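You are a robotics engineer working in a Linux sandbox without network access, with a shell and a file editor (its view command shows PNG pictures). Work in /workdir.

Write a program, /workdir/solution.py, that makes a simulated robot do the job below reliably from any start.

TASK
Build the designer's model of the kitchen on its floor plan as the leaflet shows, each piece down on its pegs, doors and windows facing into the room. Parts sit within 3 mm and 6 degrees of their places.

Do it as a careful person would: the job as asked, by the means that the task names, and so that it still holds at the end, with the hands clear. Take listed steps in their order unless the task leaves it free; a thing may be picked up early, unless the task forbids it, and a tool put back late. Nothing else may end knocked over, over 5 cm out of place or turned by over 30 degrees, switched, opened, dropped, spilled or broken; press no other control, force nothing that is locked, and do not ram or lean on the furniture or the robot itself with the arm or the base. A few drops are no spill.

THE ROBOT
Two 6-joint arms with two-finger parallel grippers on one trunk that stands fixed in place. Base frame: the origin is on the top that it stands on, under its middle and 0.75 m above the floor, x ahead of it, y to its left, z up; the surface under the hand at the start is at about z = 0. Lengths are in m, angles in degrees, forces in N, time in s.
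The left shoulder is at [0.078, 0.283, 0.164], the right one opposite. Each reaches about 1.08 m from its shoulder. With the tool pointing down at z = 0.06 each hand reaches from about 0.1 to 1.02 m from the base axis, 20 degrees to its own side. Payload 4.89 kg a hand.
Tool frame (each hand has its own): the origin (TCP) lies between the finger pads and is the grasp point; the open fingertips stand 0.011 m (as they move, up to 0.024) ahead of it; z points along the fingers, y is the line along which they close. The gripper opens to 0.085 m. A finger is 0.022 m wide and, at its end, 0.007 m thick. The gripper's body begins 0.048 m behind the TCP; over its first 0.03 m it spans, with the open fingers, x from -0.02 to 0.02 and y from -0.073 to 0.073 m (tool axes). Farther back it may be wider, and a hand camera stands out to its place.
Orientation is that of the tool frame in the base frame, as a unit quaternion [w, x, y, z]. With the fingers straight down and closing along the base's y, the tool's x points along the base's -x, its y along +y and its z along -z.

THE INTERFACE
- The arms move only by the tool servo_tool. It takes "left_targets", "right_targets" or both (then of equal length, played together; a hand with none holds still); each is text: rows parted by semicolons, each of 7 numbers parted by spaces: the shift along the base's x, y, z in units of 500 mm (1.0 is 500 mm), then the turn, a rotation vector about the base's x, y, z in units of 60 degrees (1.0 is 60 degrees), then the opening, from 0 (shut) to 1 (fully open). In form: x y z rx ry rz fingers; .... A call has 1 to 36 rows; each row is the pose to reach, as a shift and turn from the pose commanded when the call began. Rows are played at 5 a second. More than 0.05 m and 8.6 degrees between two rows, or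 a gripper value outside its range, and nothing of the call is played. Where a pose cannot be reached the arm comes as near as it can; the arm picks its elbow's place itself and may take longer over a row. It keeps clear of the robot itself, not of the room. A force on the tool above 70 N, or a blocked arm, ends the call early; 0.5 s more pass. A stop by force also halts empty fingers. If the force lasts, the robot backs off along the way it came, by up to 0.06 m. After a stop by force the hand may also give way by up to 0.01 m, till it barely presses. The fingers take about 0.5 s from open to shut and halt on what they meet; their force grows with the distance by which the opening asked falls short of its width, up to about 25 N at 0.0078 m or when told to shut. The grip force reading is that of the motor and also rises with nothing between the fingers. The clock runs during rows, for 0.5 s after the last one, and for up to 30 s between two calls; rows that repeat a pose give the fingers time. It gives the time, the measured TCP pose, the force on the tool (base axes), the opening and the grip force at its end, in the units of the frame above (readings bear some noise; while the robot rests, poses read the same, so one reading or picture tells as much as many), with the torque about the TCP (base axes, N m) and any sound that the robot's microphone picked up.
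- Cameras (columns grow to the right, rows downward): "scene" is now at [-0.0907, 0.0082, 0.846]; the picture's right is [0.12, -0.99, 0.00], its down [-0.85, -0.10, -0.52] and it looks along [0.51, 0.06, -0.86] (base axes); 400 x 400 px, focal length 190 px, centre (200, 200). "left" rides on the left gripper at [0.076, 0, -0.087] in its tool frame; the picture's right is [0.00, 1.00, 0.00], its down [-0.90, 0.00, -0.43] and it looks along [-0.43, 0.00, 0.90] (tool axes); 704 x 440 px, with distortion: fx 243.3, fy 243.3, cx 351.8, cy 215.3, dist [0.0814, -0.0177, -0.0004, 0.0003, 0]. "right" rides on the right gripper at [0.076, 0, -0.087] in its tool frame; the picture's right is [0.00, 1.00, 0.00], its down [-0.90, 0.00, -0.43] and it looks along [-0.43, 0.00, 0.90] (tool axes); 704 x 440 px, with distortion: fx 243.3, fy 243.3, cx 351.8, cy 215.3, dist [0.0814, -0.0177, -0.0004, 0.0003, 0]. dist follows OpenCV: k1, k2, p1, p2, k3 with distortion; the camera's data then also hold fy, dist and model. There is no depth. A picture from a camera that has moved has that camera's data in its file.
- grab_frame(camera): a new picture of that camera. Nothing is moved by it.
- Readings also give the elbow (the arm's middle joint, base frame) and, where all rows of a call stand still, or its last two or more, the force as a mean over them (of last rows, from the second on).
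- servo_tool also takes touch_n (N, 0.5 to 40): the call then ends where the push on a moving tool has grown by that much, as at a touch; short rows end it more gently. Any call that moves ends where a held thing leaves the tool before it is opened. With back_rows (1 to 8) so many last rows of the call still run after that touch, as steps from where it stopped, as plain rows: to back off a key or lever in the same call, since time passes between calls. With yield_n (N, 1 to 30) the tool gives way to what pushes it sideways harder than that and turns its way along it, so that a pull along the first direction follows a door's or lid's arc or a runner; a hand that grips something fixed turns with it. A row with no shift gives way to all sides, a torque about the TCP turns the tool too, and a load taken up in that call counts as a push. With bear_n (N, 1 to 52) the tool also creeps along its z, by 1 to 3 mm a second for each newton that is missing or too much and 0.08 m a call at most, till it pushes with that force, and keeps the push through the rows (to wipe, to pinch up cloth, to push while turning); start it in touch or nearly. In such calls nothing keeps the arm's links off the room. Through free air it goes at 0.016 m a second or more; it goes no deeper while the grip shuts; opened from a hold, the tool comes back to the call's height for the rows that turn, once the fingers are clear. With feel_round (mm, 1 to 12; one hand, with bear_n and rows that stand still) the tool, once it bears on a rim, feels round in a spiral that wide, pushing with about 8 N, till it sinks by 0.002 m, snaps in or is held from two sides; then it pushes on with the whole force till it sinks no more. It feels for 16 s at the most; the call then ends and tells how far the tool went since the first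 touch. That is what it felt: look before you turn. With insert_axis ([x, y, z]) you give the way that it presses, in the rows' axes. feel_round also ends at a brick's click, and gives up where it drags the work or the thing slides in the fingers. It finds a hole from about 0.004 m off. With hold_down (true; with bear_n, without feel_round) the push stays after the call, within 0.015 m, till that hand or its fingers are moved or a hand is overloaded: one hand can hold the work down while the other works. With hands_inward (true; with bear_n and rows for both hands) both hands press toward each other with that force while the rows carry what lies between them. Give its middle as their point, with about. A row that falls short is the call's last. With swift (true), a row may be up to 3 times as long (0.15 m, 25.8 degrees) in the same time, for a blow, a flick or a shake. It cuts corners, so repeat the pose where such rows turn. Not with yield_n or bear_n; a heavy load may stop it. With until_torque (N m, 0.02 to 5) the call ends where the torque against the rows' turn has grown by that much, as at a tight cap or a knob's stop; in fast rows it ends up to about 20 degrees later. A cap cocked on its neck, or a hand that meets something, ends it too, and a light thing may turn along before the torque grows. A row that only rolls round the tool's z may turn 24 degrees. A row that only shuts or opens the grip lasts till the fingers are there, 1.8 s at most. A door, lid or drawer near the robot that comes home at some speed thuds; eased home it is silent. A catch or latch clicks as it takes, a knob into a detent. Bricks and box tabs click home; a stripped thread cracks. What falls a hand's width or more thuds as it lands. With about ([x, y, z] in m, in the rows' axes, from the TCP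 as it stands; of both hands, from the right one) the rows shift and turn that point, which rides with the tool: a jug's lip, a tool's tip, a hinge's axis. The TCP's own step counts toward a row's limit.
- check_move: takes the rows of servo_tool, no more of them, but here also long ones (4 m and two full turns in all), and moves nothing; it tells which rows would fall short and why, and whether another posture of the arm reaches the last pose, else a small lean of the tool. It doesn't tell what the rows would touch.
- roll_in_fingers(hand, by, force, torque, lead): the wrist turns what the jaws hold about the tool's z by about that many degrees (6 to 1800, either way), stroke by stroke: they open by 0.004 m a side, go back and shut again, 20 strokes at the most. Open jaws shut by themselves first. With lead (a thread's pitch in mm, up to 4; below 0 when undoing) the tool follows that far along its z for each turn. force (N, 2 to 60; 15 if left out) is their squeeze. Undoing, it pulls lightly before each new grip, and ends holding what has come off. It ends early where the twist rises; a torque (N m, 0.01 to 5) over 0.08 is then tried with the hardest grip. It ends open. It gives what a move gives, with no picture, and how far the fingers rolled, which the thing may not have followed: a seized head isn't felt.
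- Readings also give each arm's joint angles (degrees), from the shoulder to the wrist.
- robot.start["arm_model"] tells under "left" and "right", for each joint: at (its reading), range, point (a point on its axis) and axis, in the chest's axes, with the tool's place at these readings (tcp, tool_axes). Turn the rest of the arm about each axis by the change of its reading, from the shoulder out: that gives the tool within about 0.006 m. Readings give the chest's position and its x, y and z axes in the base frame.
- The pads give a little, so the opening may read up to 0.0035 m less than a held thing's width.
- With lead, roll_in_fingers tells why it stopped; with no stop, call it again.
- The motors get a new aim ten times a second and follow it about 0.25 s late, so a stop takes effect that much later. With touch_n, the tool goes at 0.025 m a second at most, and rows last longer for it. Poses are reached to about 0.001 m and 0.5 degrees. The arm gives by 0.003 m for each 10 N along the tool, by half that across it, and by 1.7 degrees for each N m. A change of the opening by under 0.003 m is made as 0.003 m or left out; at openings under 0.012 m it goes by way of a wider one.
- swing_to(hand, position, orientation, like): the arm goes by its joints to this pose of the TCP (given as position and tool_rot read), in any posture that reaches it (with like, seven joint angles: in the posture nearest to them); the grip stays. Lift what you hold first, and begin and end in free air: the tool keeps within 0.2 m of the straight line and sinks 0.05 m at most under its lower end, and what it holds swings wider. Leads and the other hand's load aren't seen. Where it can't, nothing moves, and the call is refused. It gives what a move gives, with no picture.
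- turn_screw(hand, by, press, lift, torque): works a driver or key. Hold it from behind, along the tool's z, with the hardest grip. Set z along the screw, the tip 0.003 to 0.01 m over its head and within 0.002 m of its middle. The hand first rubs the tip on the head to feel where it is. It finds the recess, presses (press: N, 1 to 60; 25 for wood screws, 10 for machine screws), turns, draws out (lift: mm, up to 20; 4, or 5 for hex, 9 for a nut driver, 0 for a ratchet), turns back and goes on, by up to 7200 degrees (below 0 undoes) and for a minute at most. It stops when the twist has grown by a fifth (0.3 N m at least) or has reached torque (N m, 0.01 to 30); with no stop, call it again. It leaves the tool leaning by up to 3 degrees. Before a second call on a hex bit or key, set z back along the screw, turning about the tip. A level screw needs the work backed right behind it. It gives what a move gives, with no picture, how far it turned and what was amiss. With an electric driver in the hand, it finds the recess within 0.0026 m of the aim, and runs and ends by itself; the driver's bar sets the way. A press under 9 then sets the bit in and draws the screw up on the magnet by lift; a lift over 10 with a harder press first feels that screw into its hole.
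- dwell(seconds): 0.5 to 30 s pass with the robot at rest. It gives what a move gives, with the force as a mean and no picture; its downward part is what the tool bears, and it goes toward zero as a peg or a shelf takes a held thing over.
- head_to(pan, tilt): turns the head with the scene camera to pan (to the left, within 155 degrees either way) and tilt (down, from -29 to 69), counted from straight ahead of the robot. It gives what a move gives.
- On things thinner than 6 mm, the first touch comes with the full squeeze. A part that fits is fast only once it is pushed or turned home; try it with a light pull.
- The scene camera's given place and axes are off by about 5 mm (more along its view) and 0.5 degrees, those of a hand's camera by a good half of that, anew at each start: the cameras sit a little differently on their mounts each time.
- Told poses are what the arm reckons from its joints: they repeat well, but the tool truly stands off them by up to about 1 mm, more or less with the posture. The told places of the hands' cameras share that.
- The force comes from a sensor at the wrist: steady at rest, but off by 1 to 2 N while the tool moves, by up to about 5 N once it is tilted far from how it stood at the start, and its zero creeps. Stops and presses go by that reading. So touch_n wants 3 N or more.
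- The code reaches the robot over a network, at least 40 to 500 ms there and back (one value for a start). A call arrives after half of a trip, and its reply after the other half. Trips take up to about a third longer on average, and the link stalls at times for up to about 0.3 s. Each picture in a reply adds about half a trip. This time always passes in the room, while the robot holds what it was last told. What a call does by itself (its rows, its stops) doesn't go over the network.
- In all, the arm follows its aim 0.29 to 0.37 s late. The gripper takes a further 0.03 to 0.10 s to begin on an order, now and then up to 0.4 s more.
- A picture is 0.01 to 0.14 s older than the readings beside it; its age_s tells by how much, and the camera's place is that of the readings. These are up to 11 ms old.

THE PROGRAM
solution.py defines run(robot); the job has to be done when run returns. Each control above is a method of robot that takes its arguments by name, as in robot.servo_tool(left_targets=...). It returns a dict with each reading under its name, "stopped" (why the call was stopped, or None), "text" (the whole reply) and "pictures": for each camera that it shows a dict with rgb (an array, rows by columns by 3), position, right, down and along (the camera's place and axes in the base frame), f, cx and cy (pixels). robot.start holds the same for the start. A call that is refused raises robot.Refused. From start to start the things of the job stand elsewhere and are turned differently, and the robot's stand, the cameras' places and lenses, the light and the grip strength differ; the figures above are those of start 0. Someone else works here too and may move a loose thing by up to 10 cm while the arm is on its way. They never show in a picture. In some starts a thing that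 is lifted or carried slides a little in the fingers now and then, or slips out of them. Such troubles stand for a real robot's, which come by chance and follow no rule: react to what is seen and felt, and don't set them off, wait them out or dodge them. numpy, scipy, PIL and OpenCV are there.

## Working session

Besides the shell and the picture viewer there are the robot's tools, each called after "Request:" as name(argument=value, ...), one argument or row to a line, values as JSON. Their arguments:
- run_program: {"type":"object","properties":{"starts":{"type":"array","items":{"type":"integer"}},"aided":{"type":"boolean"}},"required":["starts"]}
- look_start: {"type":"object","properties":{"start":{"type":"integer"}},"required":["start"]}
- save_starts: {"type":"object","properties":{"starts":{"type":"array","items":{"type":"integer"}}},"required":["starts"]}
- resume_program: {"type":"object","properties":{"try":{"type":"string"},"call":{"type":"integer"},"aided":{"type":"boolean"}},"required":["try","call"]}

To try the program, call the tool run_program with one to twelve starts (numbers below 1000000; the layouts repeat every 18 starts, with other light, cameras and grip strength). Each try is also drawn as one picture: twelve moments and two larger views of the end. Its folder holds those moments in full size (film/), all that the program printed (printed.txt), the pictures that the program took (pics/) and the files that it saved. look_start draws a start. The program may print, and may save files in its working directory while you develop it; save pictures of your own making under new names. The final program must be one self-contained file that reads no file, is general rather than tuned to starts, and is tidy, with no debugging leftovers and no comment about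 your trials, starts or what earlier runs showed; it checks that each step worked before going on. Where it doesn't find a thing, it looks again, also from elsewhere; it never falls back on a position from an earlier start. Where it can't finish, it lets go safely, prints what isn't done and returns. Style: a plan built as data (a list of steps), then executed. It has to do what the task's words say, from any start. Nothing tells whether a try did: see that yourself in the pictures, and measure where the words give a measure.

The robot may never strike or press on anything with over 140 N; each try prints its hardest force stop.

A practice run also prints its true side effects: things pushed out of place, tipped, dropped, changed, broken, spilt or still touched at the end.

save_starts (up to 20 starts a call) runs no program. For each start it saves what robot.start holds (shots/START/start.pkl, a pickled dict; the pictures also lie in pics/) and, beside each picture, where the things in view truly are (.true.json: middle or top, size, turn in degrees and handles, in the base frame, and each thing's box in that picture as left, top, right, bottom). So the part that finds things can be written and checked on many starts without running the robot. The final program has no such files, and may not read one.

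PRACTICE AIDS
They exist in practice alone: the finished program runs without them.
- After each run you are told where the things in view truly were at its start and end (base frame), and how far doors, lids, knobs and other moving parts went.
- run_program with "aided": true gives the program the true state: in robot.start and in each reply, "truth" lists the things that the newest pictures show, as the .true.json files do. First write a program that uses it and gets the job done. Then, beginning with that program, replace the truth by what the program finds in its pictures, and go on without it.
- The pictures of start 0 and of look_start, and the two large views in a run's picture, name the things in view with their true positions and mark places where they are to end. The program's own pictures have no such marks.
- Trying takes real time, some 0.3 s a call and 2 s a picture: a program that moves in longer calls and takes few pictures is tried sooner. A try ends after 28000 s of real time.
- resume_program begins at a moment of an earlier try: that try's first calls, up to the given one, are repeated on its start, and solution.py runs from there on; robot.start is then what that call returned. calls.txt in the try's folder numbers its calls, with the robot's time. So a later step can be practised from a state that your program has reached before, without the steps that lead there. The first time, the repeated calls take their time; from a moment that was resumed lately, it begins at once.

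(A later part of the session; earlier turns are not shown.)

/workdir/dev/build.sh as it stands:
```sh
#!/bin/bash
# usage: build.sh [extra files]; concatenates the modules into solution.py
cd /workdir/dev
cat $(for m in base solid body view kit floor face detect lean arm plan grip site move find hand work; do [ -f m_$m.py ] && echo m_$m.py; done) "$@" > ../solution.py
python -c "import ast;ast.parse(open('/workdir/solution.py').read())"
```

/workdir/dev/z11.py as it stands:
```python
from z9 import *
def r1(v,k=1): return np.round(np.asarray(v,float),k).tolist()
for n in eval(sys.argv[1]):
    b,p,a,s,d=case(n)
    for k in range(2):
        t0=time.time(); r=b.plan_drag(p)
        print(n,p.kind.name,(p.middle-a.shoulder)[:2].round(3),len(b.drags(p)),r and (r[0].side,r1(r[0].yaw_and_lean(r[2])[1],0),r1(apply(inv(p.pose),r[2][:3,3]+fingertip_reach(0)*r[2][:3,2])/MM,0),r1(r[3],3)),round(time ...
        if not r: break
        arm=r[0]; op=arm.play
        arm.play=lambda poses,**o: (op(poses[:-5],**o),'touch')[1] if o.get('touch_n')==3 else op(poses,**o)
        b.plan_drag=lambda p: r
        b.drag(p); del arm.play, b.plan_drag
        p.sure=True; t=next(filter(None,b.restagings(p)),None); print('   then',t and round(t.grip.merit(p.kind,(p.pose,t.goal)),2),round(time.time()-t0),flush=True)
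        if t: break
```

```bash
cd /workdir; cat dev/m_plan.py dev/m_site.py
```

```text
# ----------------------------------------------------------------------------
# Room to move in: clear poses, ways and places to look from
# ----------------------------------------------------------------------------

# The table, and the walls and chairs round it.
BOUNDS = Boxes.spanning((-1000, 1500, -1000, 1000, -100, 0), (-1000, 1500, -1000, -750, 0, 1500),
                        (-1000, 1500, 750, 1000, 0, 1500), (1000, 1500, -1000, 1000, 0, 1500),
                        (-1000, -160, -210, 360, 0, 210))
TRAVEL_GAP, TIGHT_GAP, LINK_GAP, HAND_GAP, SELF_GAP, SPARE_GAP = np.array([14, 1, 4, 5, 3, 10]) * MM
SAFE_HEIGHT, HIGHEST, MOST_TIP = 0.21, 0.46, 13
FINGER_SWEEP = Boxes.spanning((-11, 11, -25, 25, -30, 25), (-11, 11, -42, 42, -30, 20))
SIGHTS = unit(np.array([(-0.33, 0, 1), (-0.12, 0.55, 1), (-0.12, -0.55, 1), (0.05, 0, 1)]))


class Room:
    """What one arm has to keep clear of, with a load (in the tool's frame) and its fingers at a width.

    An empty hand keeps so far from things that its fingers may open and shut.
    """

    def __init__(self, arm, things, other_tool, load, width, self_gap=SELF_GAP):
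        self.arm, self.things, self.load = arm, things + BOUNDS, load
        self.swaying = load.at(pose(axes=turn(MOST_TIP * Y))) + load.at(pose(axes=turn(-MOST_TIP * Y)))
        self.own_hand = hand_at(pose(), width)
        self.hand = self.own_hand if load else FINGER_SWEEP + hand_at(pose(), FULL_OPENING)
        self.other_hand, self.other_links = arm.other.body(other_tool)
        self.self_gap, self.slack = self_gap, 0.01

    def own_gaps(self, tool, posture):
        """The gaps between the robot's own parts."""
        moving, inner, hand = posture.moving, posture.foot + posture.upper, self.own_hand.at(tool)
        for first, second in ((inner, posture.outer), (posture.foot, posture.fore), (inner, hand), (moving, self.other_links),
                              (self.other_links, hand.grown(HAND_GAP)), (moving, self.other_hand.grown(HAND_GAP)),
                              (hand + self.load.at(tool), self.other_hand.grown(TRAVEL_GAP))):
            yield first.gap(second)

    def allow(self, tool, own):
        """Let the arm stay as stretched and as near to things as it is at a pose; with own, also to the robot itself."""
        posture = self.arm.posture(tool)
        self.slack = min(self.slack, posture.slack - MM)
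        gaps = (self.things.distances(posture.moving.middles) - posture.moving.radii).min(1, keepdims=True)
        self.things = self.things.grown(np.minimum(gaps - LINK_GAP - 0.5 * MM, 0))
        if own:
            self.self_gap = min(self.self_gap, min(self.own_gaps(tool, posture)) - MM)

    def reaches(self, tool, spare=0.0):
        """Whether the arm reaches a pose without its links coming near anything, itself included."""
        posture = self.arm.posture(tool)
        if posture.slack <= self.slack or abs(posture.twist) >= 170:
            return False
        links = posture.foot + posture.upper + self.other_links
        links.radii = np.minimum(links.radii, BASE_RADIUS)
        return (posture.moving.gap(self.things) > LINK_GAP + spare
                and all(gap > self.self_gap + spare for gap in self.own_gaps(tool, posture))
                and links.gap(self.load.at(tool)) > TIGHT_GAP)

    def clear(self, tool, gap=TRAVEL_GAP, load_gap=None):
        """Whether the arm reaches a pose and its hand and load leave a gap to everything there.

        Without a gap of its own, the load keeps that of the hand even if it tips in the fingers.
        """
        load, load_gap = (self.swaying, gap) if load_gap is None else (self.load, load_gap)
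        return (self.hand.at(tool).gap(self.things, gap) >= gap
                and load.at(tool).gap(self.things, abs(load_gap)) >= load_gap and self.reaches(tool))

    def passable(self, start, end, gap=TRAVEL_GAP, load_gap=None):
        poses = self.arm.between(start, end, 12 * MM, 5)
        if not all(self.clear(poses[k], gap, load_gap) for k in np.argsort(np.arange(len(poses)) % 5, kind="stable")):
            return False
        twists = [self.arm.posture(tool).twist for tool in [start] + poses]
        return np.abs(np.diff(twists)).max() < 30

    def above(self, tool):
        """The first pose straight above a pose at which the hand and its load are well clear of all things."""
        while tool[2, 3] < HIGHEST and (self.hand + self.swaying).at(tool).gap(self.things, TRAVEL_GAP) < TRAVEL_GAP:
            tool = shifted(tool, 4 * MM * Z)
        return next(filter(self.reaches, (shifted(tool, rise * Z) for rise in np.arange(0, 0.07, 0.01))), tool)

    def plain_way(self, start, goal, lowest):
        """Straight to a goal, or up, across as low as is clear, and down; or None."""
        if min(start[2, 3], goal[2, 3]) >= lowest - MM and self.clear(start) and self.passable(start, goal):
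            return [goal]
        for height in np.arange(max(start[2, 3], goal[2, 3], lowest), HIGHEST, 15 * MM):
            first, last = (shifted(end, (height - end[2, 3]) * Z) for end in (start, goal))
            if self.clear(first) and self.clear(last) and self.passable(first, last):
                upright = all(self.passable(*leg, TIGHT_GAP, -TIGHT_GAP) for leg in ((start, first), (goal, last)))
                return [first, last, goal] if upright else None
        return None

    def escape(self, start):
        """Small steps from a tight corner till the hand gets straight to the open space before the arm; or None."""
        start = self.above(start)
        if not self.reaches(start):
            return None
        yaw, lean = self.arm.yaw_and_lean(start)
        first, steps = np.r_[start[:3, 3], yaw, lean[:2]], np.array([0.025, 0.025, 0.025, 15, 10, 10])
        hub = np.array([0.36, -0.27 * self.arm.inward, 0.33, np.clip(self.arm.posture(start).twist, -150, 150), 0, 0])
        queue, ways = [(0, (0,) * 6, ())], {(): [start]}
        for _ in range(1200):
            _, node, parent = heapq.heappop(queue)
            at = first + steps * node
            tool = tool_pose(at[:3], at[3], (*at[4:], 0))
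            if node not in ways and self.passable(ways[parent][-1], tool):
                ways[node] = ways[parent] + [tool]
                if self.passable(tool, tool_pose(hub[:3], hub[3])):
                    return ways[node] + [tool_pose(hub[:3], hub[3])]
                for move in (*np.eye(6, dtype=int), *-np.eye(6, dtype=int)):
                    left = np.linalg.norm(((at - hub) / steps + move) * [1, 1, 1, 0.4, 0.4, 0.4])
                    heapq.heappush(queue, (left, tuple(node + move), node))
            if not queue:
                break
        return None

    def way(self, start, goal, lowest=0.0):
        """The corners of a clear way to a goal, or None."""
        if not self.reaches(goal) or any(np.allclose(goal, barred, atol=0.02) for barred in self.arm.barred):
            return None
        corners = self.plain_way(start, goal, lowest)
        if corners is None:
            out, back = self.escape(start), self.escape(goal)
            if not (out and back and self.passable(out[-1], back[-1])):
                return None
            rest, corners = out[1:] + back[::-1], out[:1]
            while rest:
                skip = next((k for k in range(len(rest) - 1, 0, -1) if self.passable(corners[-1], rest[k])), 0)
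                corners, rest = corners + [rest[skip]], rest[skip + 1:]
            corners.append(goal)
        return [corner for corner, before in zip(corners, [start] + corners) if not np.allclose(corner, before, atol=0.2 * MM)]

    def vantages(self, points, normals, blockers, distances, earlier, headroom=0.0, squareness=1):
        """Clear tool poses, with the hand above a height, for a picture of points that face along normals.

        The best comes first; slanting looks, the more so with squareness, and places near the eyes of
        earlier pictures count for less.
        """
        target, start, options = points.mean(0), self.arm.aim, []
        start_yaw, _ = self.arm.yaw_and_lean(start)
        for distance, height, bearing in itertools.product(distances, (35, 48, 62, 78), range(0, 360, 20)):
            eye = target + distance * turn(bearing * Z) @ turn(-height * Y) @ X
            rays = points - eye
            facing = np.maximum(-(unit(rays) * normals).sum(1), 0)
            worth = facing ** squareness / (rays ** 2).sum(1) * ~blockers.hide(eye, points)
            for former in earlier:
                worth *= np.clip(np.linalg.norm(unit(eye - target) - unit(former - target)), 0.05, 1)
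            for sight in SIGHTS if worth.any() else ():
                tool = tool_seeing(eye, target, sight)
                if self.arm.posture(tool).slack > self.slack:
                    x, y, z = (rays @ tool[:3, :3]).T
                    framed = (np.abs(y) < 1.2 * z) & (-0.75 * z < x) & (x < 0.27 * z)
                    yaw, lean = self.arm.yaw_and_lean(tool)
                    effort = abs(yaw - start_yaw) / 900 + np.linalg.norm(lean) / 200 + np.linalg.norm(tool[:3, 3] - start[:3, 3]) / 2
                    options.append((worth @ framed / (1 + effort), tool))
        return (tool for merit, tool in sorted(options, key=lambda option: -option[0])
                if merit > 0 and self.hand.at(tool).corners()[..., 2].min() > headroom
                and self.clear(tool, 20 * MM) and self.reaches(tool, SPARE_GAP))


def tool_seeing(eye, target, sight):
    """The least leaning tool pose whose camera, at the eye, has the target along a line of the tool's frame."""
    wanted, level = unit(target - eye), DOWN @ sight
    yaw = np.degrees(np.arctan2(wanted[1], wanted[0]) - np.arctan2(level[1], level[0]))
    level = turn(yaw * Z) @ level
    tool = tool_pose((0, 0, 0), yaw, unit(np.cross(level, wanted)) * np.degrees(np.arccos(min(1, level @ wanted))))
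    return shifted(tool, eye - tool[:3, :3] @ CAMERA_AT)


# ----------------------------------------------------------------------------
# What stands on the table
# ----------------------------------------------------------------------------

PLATE = Boxes.spanning((*PLATE_SPAN, 0, PLATE_TOP))
PLATE_PEGS = peg_boxes([np.add(step.at[:2], hole) for step in PLAN if step.at[2] == PLATE_TOP for hole in step.kind.holes], PLATE_TOP)
TABLE_SPAN, TABLE_EDGE = (-0.2, 0.8, -0.66, 0.66), -0.1
# The part of the table that lies well inside its edges, counted from the back of the leaflet's stand.
INLAND = np.array([(-0.65, -0.43, -1), (-0.15, 0.43, 1)])
MOST_VIEWS, TALL = 50, 60


@functools.lru_cache(maxsize=None)
def model_outline(built):
    """The plate, the footprints that are still bare, and the pieces of the steps that are done."""
    bare = [step.footprint for step in PLAN if step.at[2] == PLATE_TOP and step not in built]
    plate = plate_outline(bare)
    plate.solid = PLATE
    return sum((step.kind.outline.at(step.pose) for step in built), plate)


class Site:
    def __init__(self, floor, leaflet, views):
        self.floor, self.leaflet, self.views = floor, LEAFLET_SOLID.at(leaflet), views
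        self.built, self.loose, self.bare_racks = (), [], Boxes()
        self.doubtful = []       # weak finds, which may be worth a closer look
        self.phantoms = []       # finds that a closer look proved false
        self.lost = []           # pieces that have gone from where they were
        self.alarms = []         # the kinds that seemed to have moved, and from where
        self.suspects = set()    # the built steps whose pieces may have left their places
        self.floor_lost = self.searched = False

    @property
    def model(self):
        return model_outline(self.built)

    def sights(self, but=None):
        """What may hide something from a camera."""
        return self.leaflet + self.model.solid.at(self.floor) + solid_of(p for p in self.loose if p is not but)

    def things(self, but=None):
        """What an arm has to keep clear of."""
        racks = sum((piece.rack for piece in self.loose), self.bare_racks)
        return self.sights(but) + racks + PLATE_PEGS.at(self.floor) + HEAD_POST

    def missing(self):
        """The kinds of the pieces that are neither built nor known to lie somewhere."""
        kinds = [step.kind for step in PLAN if step not in self.built]
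        for piece in self.loose:
            kinds.remove(piece.kind)
        return kinds

    def wanted(self, needed):
        """The missing kinds that can't wait: the needed one, those that were lost, and those tall enough to be run into."""
        return [kind for kind in self.missing()
                if kind is needed or kind.size[2] > TALL or any(piece.kind is kind for piece in self.lost)]

    def on_plate(self, point):
        return PLATE.at(self.floor).distances(point * [1, 1, 0]).min() < 10 * MM

    def way_inland(self, points):
        """The least shifts that take points well away from the table's edges."""
        corners = self.leaflet.corners()
        return np.clip(points, *INLAND + (corners[..., 0].max(), corners[..., 1].mean(), 0)) - points

    def may_be(self, piece):
        """Whether a find is a new one, and stands where there is room for it."""
        model = sum((step.kind.blocks.at(step.pose) for step in self.built), PLATE).at(self.floor)
        return (piece.middle[0] > TABLE_EDGE and piece.fits_among(self.loose)
                and not piece.overlaps(self.leaflet + model + HEAD_POST)
                and not any(false.up @ piece.up for false in self.phantoms_near(piece, 4 * MM)))

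    def phantoms_near(self, piece, reach):
        return [false for false in self.phantoms if false.kind is piece.kind and np.linalg.norm(false.middle - piece.middle) < reach]

    def candidates(self, kind, grid, lying):
        """Where the views suggest a piece of a kind: as it is laid out or, with lying, in any other way."""
        rests = [(RACK_TOP * kind.racked, np.eye(3))]
        if lying:
            rests += itertools.product((0, (PLATE_TOP + 2) * MM), (np.eye(3), turn(90 * X), turn(90 * Y)))
        former = [piece for piece in self.lost if piece.kind is kind]
        fallen, found = any(piece.tumbled for piece in former), []
        for index, (level, attitude) in enumerate(rests):
            pieces = [Piece(kind, frame, level=index == 0, tumbled=fallen or index > 0)
                      for frame in guesses(kind, self.views, grid, level, attitude)]
            pieces = [p for p in pieces if self.may_be(p) and (level > RACK_TOP) == self.on_plate(p.middle)]
            found += pieces[:5 if lying else 14]
        for piece in former:
            if np.linalg.norm(piece.middle[:2] - grid.mean((0, 1))) < 0.05:
                found += filter(self.may_be, [*self.perches(piece), *self.leanings(piece)])
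        return with_variants(found)

    def leanings(self, piece):
        """How a piece may have come to lean on something near its last place."""
        spot = piece.middle * [1, 1, 0] + 0.03 * Z
        views = nearest_views(self.views, spot, 4)
        if len(views) < 2:
            return []
        known = sum((other.kind.outline.at(other.pose) for other in self.loose), self.model.at(self.floor))
        frames = leaning_guesses(piece.kind, views, grid_over(*span_round(spot, 0.135)), self.things(), known)
        return [Piece(piece.kind, frame, level=False, tumbled=True) for frame in frames]

    def perches(self, piece):
        """How a piece may have come to rest right under its last pose: flat, or tilted by a peg."""
        kind, things = piece.kind, self.things() + BOUNDS
        tilts = np.degrees(np.arctan(PEG * MM / kind.half[[1, 0]]))[:, None] * [X, Y]
        for tilt, x, y in itertools.product((0 * X, *tilts, *-tilts), (0, -7 * MM, 7 * MM), (0, -7 * MM, 7 * MM)):
            frame = nudged(piece.pose @ pose(kind.middle), np.r_[x, y, 0, tilt]) @ pose(-kind.middle)
            drops = np.arange(-2 * MM, kind.solid.at(frame).corners()[..., 2].min() + 2 * MM, 4 * MM)
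            rests = (Piece(kind, shifted(frame, -drop * Z), level=False, tumbled=piece.tumbled) for drop in drops)
            yield from itertools.islice((rest for rest in rests if rest.solid.gap(things) < 2 * MM), 2)

    def detect(self, span, lying):
        """Look through the views for the missing pieces in a span of the table."""
        grid, wanted = grid_over(*span), self.missing()
        candidates = [piece for kind in dict.fromkeys(wanted) for piece in self.candidates(kind, grid, lying)]
        chosen, self.doubtful = choose_pieces(candidates, wanted, self.views, self.sights(), self.may_be)
        for piece in chosen:
            piece.sure = piece.share > SURE_SHARE and not piece.tumbled
        self.loose += chosen

    def refit(self, piece, views):
        """Give a piece that pose near its own which some views bear out best."""
        self.loose.remove(piece)
        kind, others = piece.kind, self.sights()
        grid = grid_over(*span_round(piece.middle, kind.half.max() + 0.06))
        places = guesses(kind, views, grid, max(piece.middle[2] - abs(piece.up @ kind.half), 0), piece.attitude, 6)
        rivals = with_variants(replace(piece, pose=place, faced=False) for place in [piece.pose, *places])
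        for find in [piece, *rivals]:
            fit_loose(find, views, others)
            find.share *= self.may_be(find)
        best = max(rivals, key=lambda rival: rival.share * (np.linalg.norm(rival.middle - piece.middle) < 0.05))
        if best.share > piece.share + 0.02:
            vars(piece).update(vars(best))
        self.loose.append(piece)

    def next_unsure(self):
        """The tallest find that wants a closer look, else the best weak one of a missing kind; or None."""
        unsure = [piece for piece in self.loose if not piece.sure]
        if unsure:
            return max(unsure, key=lambda piece: piece.middle[2])
        for piece in self.doubtful:
            if (piece.share > FAINT_SHARE and piece.kind in self.missing() and self.may_be(piece)
                    and not self.phantoms_near(piece, 12 * MM)):
                self.loose.append(piece)
                return piece
        return None

    def headroom(self):
        """The height over which a hand can meet no piece whose place is still unknown."""
        kinds = self.missing() + [piece.kind for piece in self.loose if not piece.sure]
        return max((kind.size[2] * MM + 0.035 for kind in kinds), default=0.0)

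    def take(self, piece):
        self.loose = [other for other in self.loose if other is not piece]
        self.bare_racks += piece.rack
        for view in self.views:
            view.free &= view.uncovered([piece.solid])

    def lose(self, piece):
        """Give up what was known of a piece's place, and the views that still show it there."""
        self.views = []
        self.take(piece)
        self.lost.append(piece)

    def doubt(self, piece):
        """Keep a piece's place only as a guess, which fresh views have to bear out."""
        self.lose(piece)
        self.loose.append(piece)
        piece.sure = False

    def note(self, view):
        """Keep a view, and let it confirm and sharpen the poses of the loose pieces near it."""
        def near(piece, reach):
            return piece.sure and np.linalg.norm(piece.middle - view.eye) < reach and nearest_views([view], piece.middle, 1)

        excused = [kind for kind, eye in self.alarms if np.linalg.norm(eye - view.eye) < 0.02]
        moved = [piece for piece in self.loose
                 if piece.kind not in excused and near(piece, 0.34) and has_moved(piece, view, self.sights(piece))]
        for piece in moved:
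            self.alarms.append((piece.kind, view.eye))
            self.doubt(piece)
        self.views = self.views[1 - MOST_VIEWS:] + [view]
        if moved:
            raise Trouble(f"the {moved[0].kind.name} isn't where it was")
        for piece in self.loose:
            if near(piece, 0.27):
                fit_loose(piece, self.views, self.sights(piece))

    def fit_model(self, views, floor, cargo=Boxes()):
        others = cargo.grown(2 * MM) + self.leaflet + solid_of(self.loose)
        return fit_pose(self.model, views, floor, (3 * MM, 3 * MM, MM, 0.2, 0.2, 1), (6, 4, 2.5, 1.5, 1.5), others)

    def register(self, view, cargo, follow):
        """Move a view's camera to where the model says that it is; with follow, move the model first.

        Returns the move, and suspects the built pieces whose edges don't show.
        """
        fit = self.fit_model([view], self.floor, cargo)
        self.floor_lost = fit.share < 0.5
        if self.floor_lost:
            raise Trouble("the floor plan isn't where it was")
        end = len(self.model.points)
        for step in reversed(self.built):
            start = end - len(step.kind.outline.points)
            hits, end = fit.hits[(start <= fit.index) & (fit.index < end)], start
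            if len(hits) >= 40 and hits.mean() < 0.25:
                self.suspects.add(step)
        if follow:
            self.floor = flat_pose(*fit.pose[:2, 3], 0, yaw_of(fit.pose))
        move = self.floor @ inv(fit.pose)
        view.camera = move @ view.camera
        return move

    def find_floor(self, views):
        """Find the plate again, near where it was."""
        size = np.ptp(np.reshape(PLATE_SPAN, (2, 2)), axis=1)
        places = spot_tops(views, grid_over(*span_round(self.floor[:3, 3], 0.34)), PLATE_TOP * MM, *size, 6)
        places = [place @ flat_pose(0, 0, 0, 180 * (place[:3, 0] @ self.floor[:3, 0] < 0)) for place in places]
        fit = max((self.fit_model(views, place) for place in [self.floor, *places]), key=lambda fit: fit.share)
        self.floor, self.floor_lost = flat_pose(*fit.pose[:2, 3], 0, yaw_of(fit.pose)), fit.share < 0.5

    def blind_spots(self, arms):
        """Bare places round the plate, those that the views show least first."""
        spots = np.array([(x, y + self.floor[1, 3], 0.015) for x in np.arange(-0.03, 0.71, 0.04) for y in np.arange(-0.52, 0.53, 0.04)])
        spots = spots[np.min([np.linalg.norm(spots[:, :2] - arm.shoulder[:2], axis=1) for arm in arms], axis=0) > 0.12]
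        spots = spots[self.things().distances(spots * [1, 1, 0]).min(0) > 0.015]
        seen = sum((view.shows(view.project(spots)) * ~self.sights().hide(view.eye, spots)
                    / ((spots - view.eye) ** 2).sum(1) for view in self.views), np.zeros(len(spots)))
        return spots[np.argsort(seen)]

    def resting_places(self, piece, attitude):
        """Poses for a piece in an attitude, on bare places near it that leave room for the fingers."""
        half = np.abs(attitude @ piece.kind.half)
        spots = np.array([(x, y, 0) for x in np.arange(0.275, 0.7, 0.025) for y in np.arange(-0.5, 0.51, 0.025)])
        things = self.things(piece)
        room = things.distances(spots + 10 * MM * Z).min(0) - np.hypot(*half[:2])
        awkward = (np.linalg.norm(spots - piece.middle, axis=1) + 5 * np.maximum(0.045 - room, 0)
                   + 3 * np.linalg.norm(self.way_inland(spots), axis=1))
        resting = pose(half[2] * Z, attitude) @ pose(-piece.kind.middle)
        places = [flat_pose(*spot, yaw) @ resting for spot in spots[np.argsort(awkward)[:24:4]] for yaw in range(0, 360, 30)]
        return [place for place in places if piece.kind.solid.at(place).gap(things) > 0.012]
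```

```bash
cd /workdir; cat /tmp/a.txt; pkill -f z11.py; dev/build.sh; tail -15 solution.py; wc -l solution.py; python -m pyflakes solution.py 2>&1 | head; mkdir -p dev/old/v043; cp dev/m_*.py dev/old/v043/
```

```text
4 island top [ 0.065 -0.107] 5 ('left', [42.0, -0.0, 0.0], [5.0, -2.0, 15.0], [0.028, -0.048, 0.0]) 12
   then 0.2 30
2 pedal bin [0.113 0.002] 4 None 17
            with contextlib.suppress(Trouble, self.robot.Refused):
                self.send_off(arm)


def run(robot):
    builder = Builder(robot)
    try:
        builder.survey()
        builder.carry_out(PLAN)
    except Exception as reason:
        print(f"Stopped: {reason}.")
    if builder.site:
        builder.finish()
    undone = [step.kind.name for step in PLAN if not builder.site or step not in builder.site.built]
    print(f"Not in place: {', '.join(undone)}." if undone else "The kitchen is built.")
2725 solution.py
python3.13: No module named pyflakes
```

Request:
run_program(
  starts=[300,306],
)

```text
start 300: the program ran to its end; ended at 7310 s after 1834 calls; force stops 0; side effects: none; picture: runs/043_start300/film.png
truly, at the start (base frame, m): model floor middle [0.346, 0.054, 0.013], turned -88.0 degrees; model drawer chest middle [0.456, -0.233, 0.028], turned 49.0 degrees; model beadboard niche middle [0.338, -0.202, 0.017], turned -69.0 degrees; model china cupboard middle [0.326, -0.283, 0.024], turned 177.0 degrees; model pantry middle [0.507, -0.32, 0.066], turned 78.0 degrees; model pantry middle [0.254, -0.182, 0.066], turned -88.0 degrees; model crown molding middle [0.199, -0.28, 0.006], turned 3.0 degrees; model fridge middle [0.595, 0.313, 0.052], turned 88.0 degrees; model fridge cupboard middle [0.529, 0.362, 0.016], turned 5.0 degrees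; model island base middle [0.332, 0.348, 0.025], turned -173.0 degrees; model island top middle [0.236, 0.333, 0.005], turned 2.0 degrees; model sink unit middle [0.459, 0.325, 0.024], turned 177.0 degrees; model sink counter middle [0.395, 0.33, 0.012], turned -179.0 degrees; model microwave middle [0.192, -0.399, 0.009], turned -136.0 degrees; model hutch wall middle [0.339, 0.499, 0.078], turned 3.0 degrees; model arch middle [0.342, 0.449, 0.078], turned 3.0 degrees
truly, at the end (base frame, m): model floor middle [0.346, 0.054, 0.013], turned -88.0 degrees; model drawer chest middle [0.444, -0.033, 0.048], turned -89.0 degrees; model beadboard niche middle [0.451, -0.033, 0.087], turned -89.0 degrees; model china cupboard middle [0.45, -0.033, 0.121], turned -88.0 degrees; model pantry middle [0.446, -0.088, 0.086], turned -89.0 degrees; model pantry middle [0.442, 0.021, 0.086], turned -88.0 degrees; model crown molding middle [0.444, -0.033, 0.151], turned -88.0 degrees; model fridge middle [0.436, 0.062, 0.072], turned -89.0 degrees; model fridge cupboard middle [0.436, 0.062, 0.134], turned -88.0 degrees; model island base middle [0.289, 0.085, 0.045], turned -88.0 degrees; model island top middle [0.236, 0.333, 0.005], turned 2.0 degrees; model sink unit middle [0.291, 0.193, 0.044], turned -88.0 degrees; model sink counter middle [0.395, 0.33, 0.012], turned -179.0 degrees; model pedal bin middle [0.264, -0.224, 0.012], turned 41.0 degrees; model hutch wall middle [0.339, 0.499, 0.078], turned 3.0 degrees; model arch middle [0.342, 0.449, 0.078], turned 3.0 degrees
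Trouble: the sink unit isn't where it was.
Trouble: the right arm fell short.
Trouble: the right arm fell short.
Trouble: the right arm fell short.
Stopped: the balustrade can't be found.
Not in place: balustrade, island top, sink counter, pedal bin, microwave, hutch wall, arch, patio door wall, window wall.

start 306: the program ran to its end; ended at 2001 s after 902 calls; force stops 0; side effects: none; picture: runs/043_start306/film.png
truly, at the start (base frame, m): model floor middle [0.346, 0.046, 0.013], turned -89.0 degrees; model drawer chest middle [0.277, -0.251, 0.028], turned -90.0 degrees; model beadboard niche middle [0.324, -0.195, 0.017], turned -90.0 degrees; model china cupboard middle [0.409, -0.217, 0.024], turned -100.0 degrees; model pantry middle [0.671, -0.247, 0.066], turned -13.0 degrees; model pantry middle [0.408, -0.303, 0.066], turned -100.0 degrees; model crown molding middle [0.156, -0.282, 0.006], turned 1.0 degrees; model fridge middle [0.669, 0.388, 0.052], turned -156.0 degrees; model fridge cupboard middle [0.584, 0.354, 0.016], turned 147.0 degrees; model island base middle [0.325, 0.313, 0.025], turned -180.0 degrees; model island top middle [0.194, 0.339, 0.005], turned 15.0 degrees; model sink unit middle [0.498, 0.364, 0.024], turned -168.0 degrees; model sink counter middle [0.414, 0.312, 0.012], turned 162.0 degrees; model pedal bin middle [0.624, -0.215, 0.012], turned 128.0 degrees; model hutch wall middle [0.29, 0.526, 0.078], turned 4.0 degrees; model arch middle [0.294, 0.476, 0.078], turned 4.0 degrees
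truly, at the end (base frame, m): model floor middle [0.346, 0.046, 0.013], turned -89.0 degrees; model drawer chest middle [0.442, -0.043, 0.048], turned -89.0 degrees; model beadboard niche middle [0.45, -0.043, 0.087], turned -89.0 degrees; model china cupboard middle [0.447, -0.043, 0.121], turned -89.0 degrees; model pantry middle [0.443, -0.097, 0.086], turned -89.0 degrees; model pantry middle [0.442, 0.011, 0.086], turned -89.0 degrees; model crown molding middle [0.443, -0.043, 0.151], turned -89.0 degrees; model fridge middle [0.437, 0.053, 0.072], turned -90.0 degrees; model fridge cupboard middle [0.437, 0.052, 0.134], turned -89.0 degrees; model island base middle [0.291, 0.078, 0.045], turned -89.0 degrees; model island top middle [0.291, 0.078, 0.068], turned 90.0 degrees; model sink unit middle [0.293, 0.186, 0.044], turned -89.0 degrees; model sink counter middle [0.294, 0.186, 0.073], turned -89.0 degrees; model microwave middle [0.342, 0.188, 0.08], turned -89.0 degrees; model hutch wall middle [0.466, -0.012, 0.09], turned -89.0 degrees; model arch middle [0.465, 0.161, 0.09], turned -89.0 degrees
The kitchen is built.
```

View /workdir/runs/043_start300/film.png

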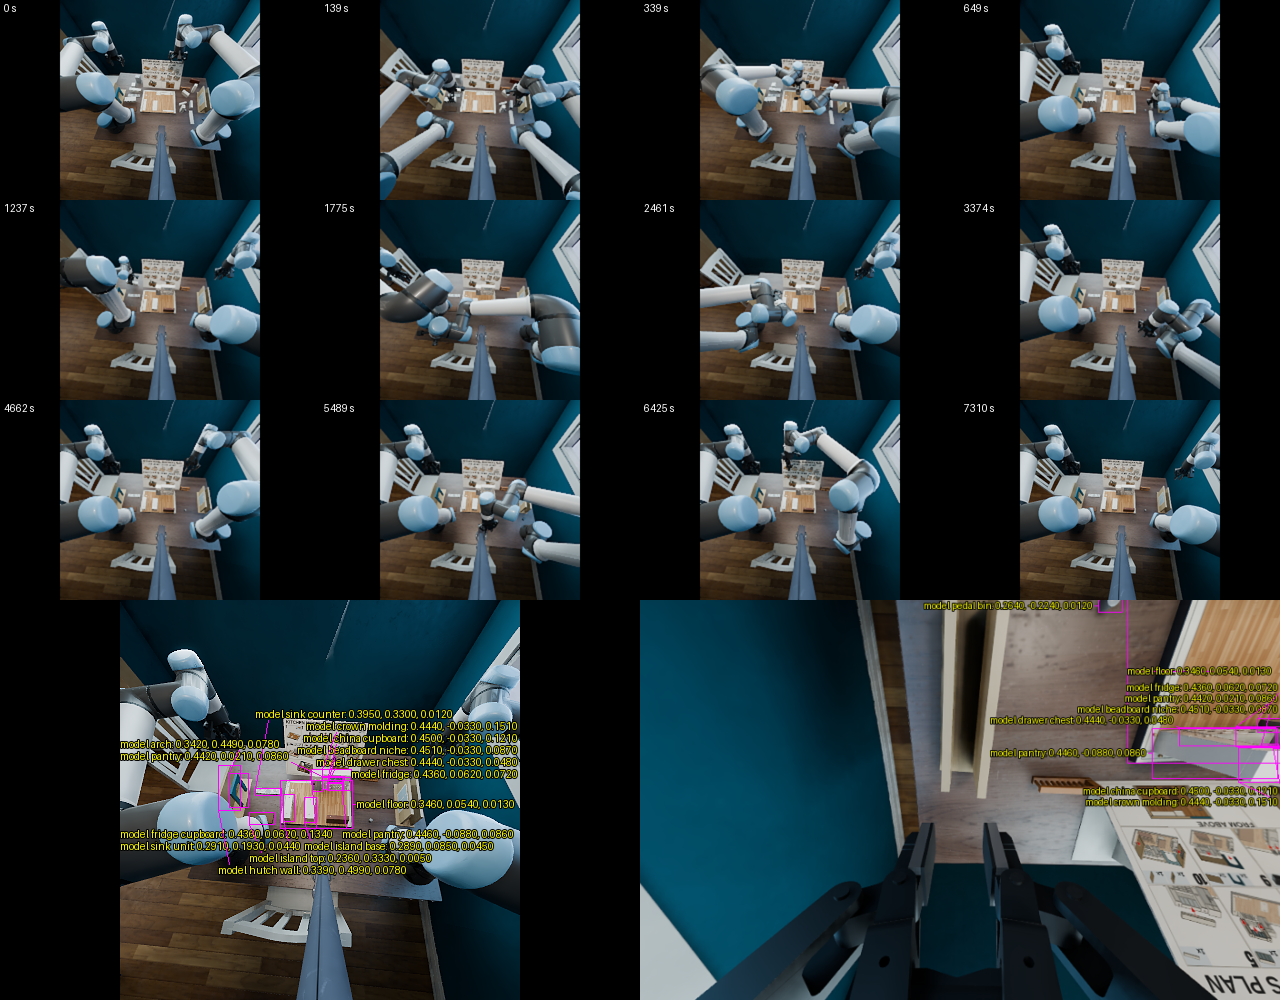

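```bash
cd /workdir; ls runs/043_start300; ls runs/043_start300/pics | grep png | wc -l; ls runs/043_start300/pics | grep png | head -30 | tr '\n' ' '; cat dev/m_find.py dev/m_detect.py
```

```text
calls.txt
film
film.png
pics
printed.txt
solution.py
456
000_left.png 000_right.png 000_scene.png 006_right.png 008_right.png 012_right.png 015_right.png 018_right.png 020_right.png 023_right.png 025_right.png 028_right.png 030_right.png 033_left.png 035_left.png 039_left.png 042_left.png 045_left.png 047_left.png 049_left.png 052_left.png 054_left.png 057_left.png 062_right.png 068_right.png 073_right.png 077_right.png 081_right.png 083_right.png 096_right.png 

# ----------------------------------------------------------------------------
# Looking
# ----------------------------------------------------------------------------

NEAR_LOOKS, WIDE_LOOKS = (0.15, 0.19, 0.24, 0.3), (0.24, 0.3, 0.36)


class GivingUp(Exception):
    """The job can't be finished."""


def survey_poses(arm):
    """Poses from which an arm sees the plate at several yaws, and those for its side of the table."""
    side = arm.inward
    over_plate = [tool_pose((0.34, 0, 0.28), 0, 10 * Y), tool_pose((0.33, -0.02 * side, 0.19), -90 * side),
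                  tool_pose((0.33, 0.02 * side, 0.19), 90 * side), tool_pose((0.27, -0.03 * side, 0.24), 180)]
    along_side = []
    for x, yaw, lean, z in ((0.25, 90, 25, 0.27), (0.42, 90, 25, 0.28), (0.58, 90, 25, 0.31),
                            (0.54, 0, 25, 0.32), (0.45, -90, 0, 0.27), (0.25, -90, 0, 0.26)):
        y = 0.268 * x - 0.297 - WRIST_BEHIND_TCP * np.sin(np.radians(lean))
        along_side.append(tool_pose((x, side * y, z), side * yaw, -side * lean * X))
    return over_plate, along_side


def face_points(kind, frame, normals):
    """Points spread over some sides of a piece at a pose, with their normals."""
    spread = np.array(list(itertools.product((-0.9, 0, 0.9), repeat=2)))
    points = [kind.middle + normal * (kind.half + 0.5 * MM) + np.insert(part, np.abs(normal).argmax(), 0) * kind.half
              for normal in normals for part in spread]
    return apply(frame, points), np.repeat(normals, len(spread), axis=0) @ frame[:3, :3].T


def patch_round(spot, reach, height):
    """Points of a level square round a spot."""
    steps = np.linspace(-reach, reach, 5)
    return spot * [1, 1, 0] + [(x, y, height) for x in steps for y in steps]


class Finder(Mover):
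    def survey(self):
        """Find the plate, the leaflet and the pieces."""
        for arm in self.arms:
            arm.move(shifted(arm.aim, (0.33 - arm.aim[2, 3]) * Z))
        self.arms[1].move(tool_pose((0.5, 0.33, 0.33), 0))
        views = []
        for arm in self.arms:
            first, own = self.study_plate(arm)
            for tool in survey_poses(arm)[1]:
                arm.move(tool)
                own.append(arm.look())
            second = calibrate(own, first.floor, first.mount, (3, 2))
            _, floor, arm.mount = second if second.share > first.share - 0.1 else first
            for view in own:
                view.camera = nudged(view.told, arm.mount)
            views += own
        self.site = Site(floor, find_leaflet(views, floor), views)
        self.site.detect(TABLE_SPAN, False)

    def study_plate(self, arm):
        """Look at the plate from several yaws, which also tells how the arm's camera sits on its mount."""
        for shift, enough in ((0, 0, 0), 0.88), ((0.03, 0, 0.05), 0.82), ((-0.03, 0, 0.09), 0.7):
            views = []
            for tool in survey_poses(arm)[0]:
                arm.move(shifted(tool, shift))
                views.append(arm.look())
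            calibration = find_plate(views)
            if calibration.share > enough:
                return calibration, views
        raise GivingUp("the floor plan can't be found")

    def look_at(self, points, normals, distances, views, blockers):
        """Add to some views one of points that face along normals, from a good new place; returns whether there is one."""
        site, eyes = self.site, [view.eye for view in views]
        arms = sorted(self.arms, key=lambda arm: np.linalg.norm(arm.shoulder - points.mean(0)), reverse=len(eyes) == 3)
        for arm in arms:
            for park in self.parks(arm):
                vantages = self.room(arm, park).vantages(points, normals, blockers, distances, eyes, site.headroom())
                for tool in itertools.islice(vantages, 5):
                    if self.gets_to(arm, tool, park):
                        self.make_way(arm, park)
                        self.go(arm, tool)
                        views.append(arm.look())
                        site.note(views[-1])
                        return True
        return False

    def look_over_plate(self):
        site, views = self.site, []
        for _ in range(3):
            self.look_at(patch_round(site.floor[:3, 3], 0.13, 0.05), Z, WIDE_LOOKS, views, site.sights())
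        return views

    def examine(self, piece):
        """Look closely at an unsure find, and keep or drop it; in the place where a piece was left, less proof will do."""
        site, views, before = self.site, [], piece.middle
        points, normals = face_points(piece.kind, piece.pose, (X, Y, Z, -X, -Y, -Z))
        for count in 1, 2, 3:
            self.look_at(points, normals, NEAR_LOOKS, views, site.sights(piece))
            if count > 1:
                site.refit(piece, views or site.views)
                if abs(piece.share - LEAST_SHARE) > 0.06:
                    break
        stayed = piece in site.lost and np.linalg.norm(piece.middle - before) < 5 * MM
        piece.sure = piece.share > (FAINT_SHARE if stayed else LEAST_SHARE)
        if not piece.sure:
            site.loose.remove(piece)
            site.phantoms.append(piece)

    def verify(self):
        for piece in itertools.islice(iter(self.site.next_unsure, None), len(PLAN)):
            self.examine(piece)

    def search(self, spot, needed):
        """Look round a spot for the missing pieces, however they lie."""
        site, points, views = self.site, patch_round(spot, 0.09, 0.03), []
        while site.wanted(needed) and len(views) < 4 and self.look_at(points, Z, WIDE_LOOKS, views, site.sights()):
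            if len(views) % 2 == 0:
                site.detect(span_round(spot, 0.22), True)
                self.verify()

    def find_pieces(self, needed=None):
        """Look for the wanted pieces: where they were last, then all over the table."""
        site, searched = self.site, []

        def search_at(spots):
            for spot in spots:
                if site.wanted(needed) and all(np.linalg.norm((spot - former)[:2]) > 0.15 for former in searched):
                    searched.append(spot)
                    self.search(spot, needed)

        self.verify()
        search_at([piece.middle for piece in site.lost])
        if site.wanted(needed):
            site.detect(TABLE_SPAN, True)
            self.verify()
            spots = site.blind_spots(self.arms)
            search_at(sorted(spots, key=lambda spot: min((np.linalg.norm(spot - piece.middle) for piece in site.lost), default=0)))
        site.lost, site.doubtful, site.phantoms, site.searched = [], [], [], True

    def face(self, piece):
        """Look at a piece till it is clear which way round it lies, or five looks have not told."""
        site, views = self.site, []
        while not piece.faced:
            face_piece(piece, site.views, site.sights(piece))
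            if piece.faced or len(views) == 5 or not self.look_at(*telling_points(piece), NEAR_LOOKS[:3], views, site.sights()):
                return


# ----------------------------------------------------------------------------
# Finding the pieces
# ----------------------------------------------------------------------------

SURE_SHARE, LEAST_SHARE, FAINT_SHARE = 0.78, 0.68, 0.55
RACK_TOP, SLACK = 8 * MM, 0.5


@dataclass(eq=False)
class Piece:
    kind: Kind
    pose: np.ndarray
    share: float = 0.0       # how much of its outline the pictures bore out
    sure: bool = False       # whether it is known to be there
    level: bool = True       # whether it rests flat on the table or on its strip
    tumbled: bool = False    # whether it may have any side up
    faced: bool = False      # whether its pose is known to be the right one of those that look alike

    @property
    def solid(self):
        return self.kind.solid.at(self.pose)

    @property
    def middle(self):
        return apply(self.pose, self.kind.middle)

    @property
    def up(self):
        """The axis of its own that points most nearly up."""
        axis = np.abs(self.pose[2, :3]).argmax()
        return np.sign(self.pose[2, axis]) * np.eye(3)[axis]

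    @property
    def attitude(self):
        """Its axes if it rested flat, with that side up."""
        return turn(180 * X if self.up[2] < 0 else 90 * np.cross(self.up, Z))

    @property
    def rack(self):
        """The peg strip that it stands on, if any."""
        if not self.kind.racked or self.tumbled or self.pose[2, 3] < RACK_TOP / 2:
            return Boxes()
        x, y = (127, 26) if self.kind.size[0] > self.kind.size[1] else (26, 127)
        return Boxes.spanning((-x, x, -y, y, -RACK_TOP / MM, PEG)).at(self.pose)

    def overlaps(self, solid):
        return self.kind.blocks.at(self.pose).gap(solid) < -2.5 * MM

    def fits_among(self, pieces):
        return not any(self.overlaps(other.solid) or self.overlaps(other.rack.widened(-8 * MM)) for other in pieces)


def solid_of(pieces):
    return sum((piece.solid for piece in pieces), Boxes())


def distinct(places, gap, count):
    """The first few of some poses that lie more than a gap apart."""
    kept = []
    for place in places:
        if len(kept) < count and all(np.linalg.norm(place[:3, 3] - other[:3, 3]) > gap for other in kept):
            kept.append(place)
    return kept


def peaks(scores):
    """The cells that score better than all near them, the best first."""
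    cells = zip(*np.nonzero((scores > 0.08) & (scores == cv2.dilate(scores, np.ones((5, 5))))))
    return sorted(cells, key=lambda cell: -scores[cell])


def spot_tops(views, grid, height, width, depth, count):
    """Likely poses of a level rectangle of a size in mm at a height."""
    edges, found = edge_field(views, height, grid), []
    for yaw in np.arange(0, 180, 2 if max(width, depth) > 100 else 4):
        laid = Turned(edges, grid, yaw)
        sides = laid.sides(-width / 2, width / 2, -depth / 2, depth / 2)
        scores = sum(sides) / 8 + functools.reduce(np.minimum, sides) / 2
        found += [(scores[cell], laid.place(*cell)) for cell in peaks(scores)[:count]]
    return distinct((place for _, place in sorted(found, key=lambda item: -item[0])), 8 * MM, count)


def spot_discs(views, grid, height, radius, count):
    """Likely poses of a level disc at a height."""
    edges = edge_field(views, height, grid)
    scores = np.mean([ndimage.shift((edges / spoke ** 2).real, np.multiply((spoke.imag, spoke.real), radius / CELL), order=1)
                      for spoke in np.exp(1j * np.radians(range(0, 360, 20)))], axis=0)
    return [pose((*grid[cell], 0)) for cell in peaks(scores)[:count]]


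def guesses(kind, views, grid, level, attitude=np.eye(3), count=30):
    """Where a piece of a kind may be, resting in an attitude on a level."""
    width, depth, height = np.abs(attitude @ kind.size)
    resting = pose((level + height * MM / 2) * Z, attitude) @ pose(-kind.middle)
    if kind.round and abs(attitude[2, 2]) > 0.5:
        return [place @ resting for place in spot_discs(views, grid, level + height * MM, kind.half[0], count)]
    return [place @ resting for place in spot_tops(views, grid, level + height * MM, width, depth, count)]


def with_variants(pieces):
    """The pieces and, of those that aren't plain blocks, the lookalikes."""
    return [replace(piece, pose=frame) for piece in pieces
            for frame in (lookalikes(piece) if piece.kind.parts or piece.kind.lip else [piece.pose])]


def span_round(point, reach):
    return np.repeat(point[:2], 2) + [-reach, reach, -reach, reach]


def nearest_views(views, point, count):
    showing = [view for view in views if view.shows(view.project(point[None]))[0]]
    return sorted(showing, key=lambda view: np.linalg.norm(view.eye - point))[:count]


def is_speckled(piece, views, others):
    face, spreads = Face(piece.kind, Z * np.sign(piece.pose[2, 2] + 0.5)), []
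    for view in nearest_views(views, piece.middle, 3):
        colours, shown, _ = face.picture(piece.pose, view, others)
        if shown.mean() > 0.3:
            spreads.append(np.median(np.abs(band_passed(colours.mean(2), shown))[shown]))
    return bool(spreads) and np.median(spreads) > 0.018


def settle(piece):
    """Lay a piece flat on the table if it seems to be very nearly so; a round one that lies has its x axis up."""
    if piece.kind.round and not piece.up[2]:
        piece.pose = piece.pose @ flat_pose(0, 0, 0, np.degrees(np.arctan2(piece.pose[2, 1], piece.pose[2, 0])))
    up, height = piece.pose[:3, :3] @ piece.up, abs(piece.up @ piece.kind.half)
    if up[2] > np.cos(np.radians(3)) and abs(piece.middle[2] - height) < 2.5 * MM:
        axes = turn(np.degrees(np.cross(up, Z))) @ piece.pose[:3, :3]
        piece.pose, piece.level = pose((*piece.middle[:2], height), axes) @ pose(-piece.kind.middle), True


def fit_loose(piece, views, others):
    """Move a piece to where the views show it, and rate the fit."""
    kind, upright = piece.kind, np.abs(piece.up)
    free = np.r_[1 - upright, upright] + 1e-3 if piece.level else 1
    fit = fit_pose(kind.outline, nearest_views(views, piece.middle, 7), piece.pose,
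                   np.repeat([3 * MM, 4], 3) * free, (5, 3, 2, 1.5)[piece.level:], others, kind.middle, SLACK)
    piece.pose, piece.share = fit.pose, fit.merit
    if kind.speckled is not None and not piece.sure and is_speckled(piece, views, others) != kind.speckled:
        piece.share /= 2
    if not piece.level:
        settle(piece)


def choose_pieces(candidates, wanted, views, known, may_be):
    """The candidates that fit best and don't overlap, one for each wanted kind; and the rest, the best first."""
    chosen = []
    for _ in range(3):
        for piece in candidates:
            fit_loose(piece, views, known + solid_of(other for other in chosen if not piece.overlaps(other.solid)))
        candidates = [piece for piece in candidates if piece.share > 0.4 and may_be(piece)]
        candidates.sort(key=lambda piece: -piece.share)
        chosen, open_kinds = [], list(wanted)
        for piece in candidates:
            if piece.share > LEAST_SHARE and piece.kind in open_kinds and piece.fits_among(chosen):
                chosen.append(piece)
                open_kinds.remove(piece.kind)
    return chosen, [piece for piece in candidates if piece not in chosen]


def has_moved(piece, view, others):
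    """Whether a view shows that a piece isn't in its place, or shows it clearly better somewhere near."""
    def glance(frame, radii):
        return fit_pose(piece.kind.outline, [view], frame, (2 * MM, 2 * MM, MM, 0.2, 0.2, 2), radii, others,
                        piece.kind.middle)

    here = glance(piece.pose, (3, 2, 1.5))
    if here.count < 20 or here.even_share > SURE_SHARE:
        return False
    places = guesses(piece.kind, [view], grid_over(*span_round(piece.middle, 0.18)), piece.pose[2, 3], count=12)
    places = [place for place in places if piece.up[2] > 0 and not Piece(piece.kind, place).overlaps(others)]
    rivals = [glance(place, (4, 2.5, 1.5)) for place in places[:6]]
    return here.even_share < 0.4 or any(rival.merit > here.even_share + 0.1 for rival in rivals
                                        if np.linalg.norm(rival.pose[:2, 3] - here.pose[:2, 3]) > 4 * MM)
```

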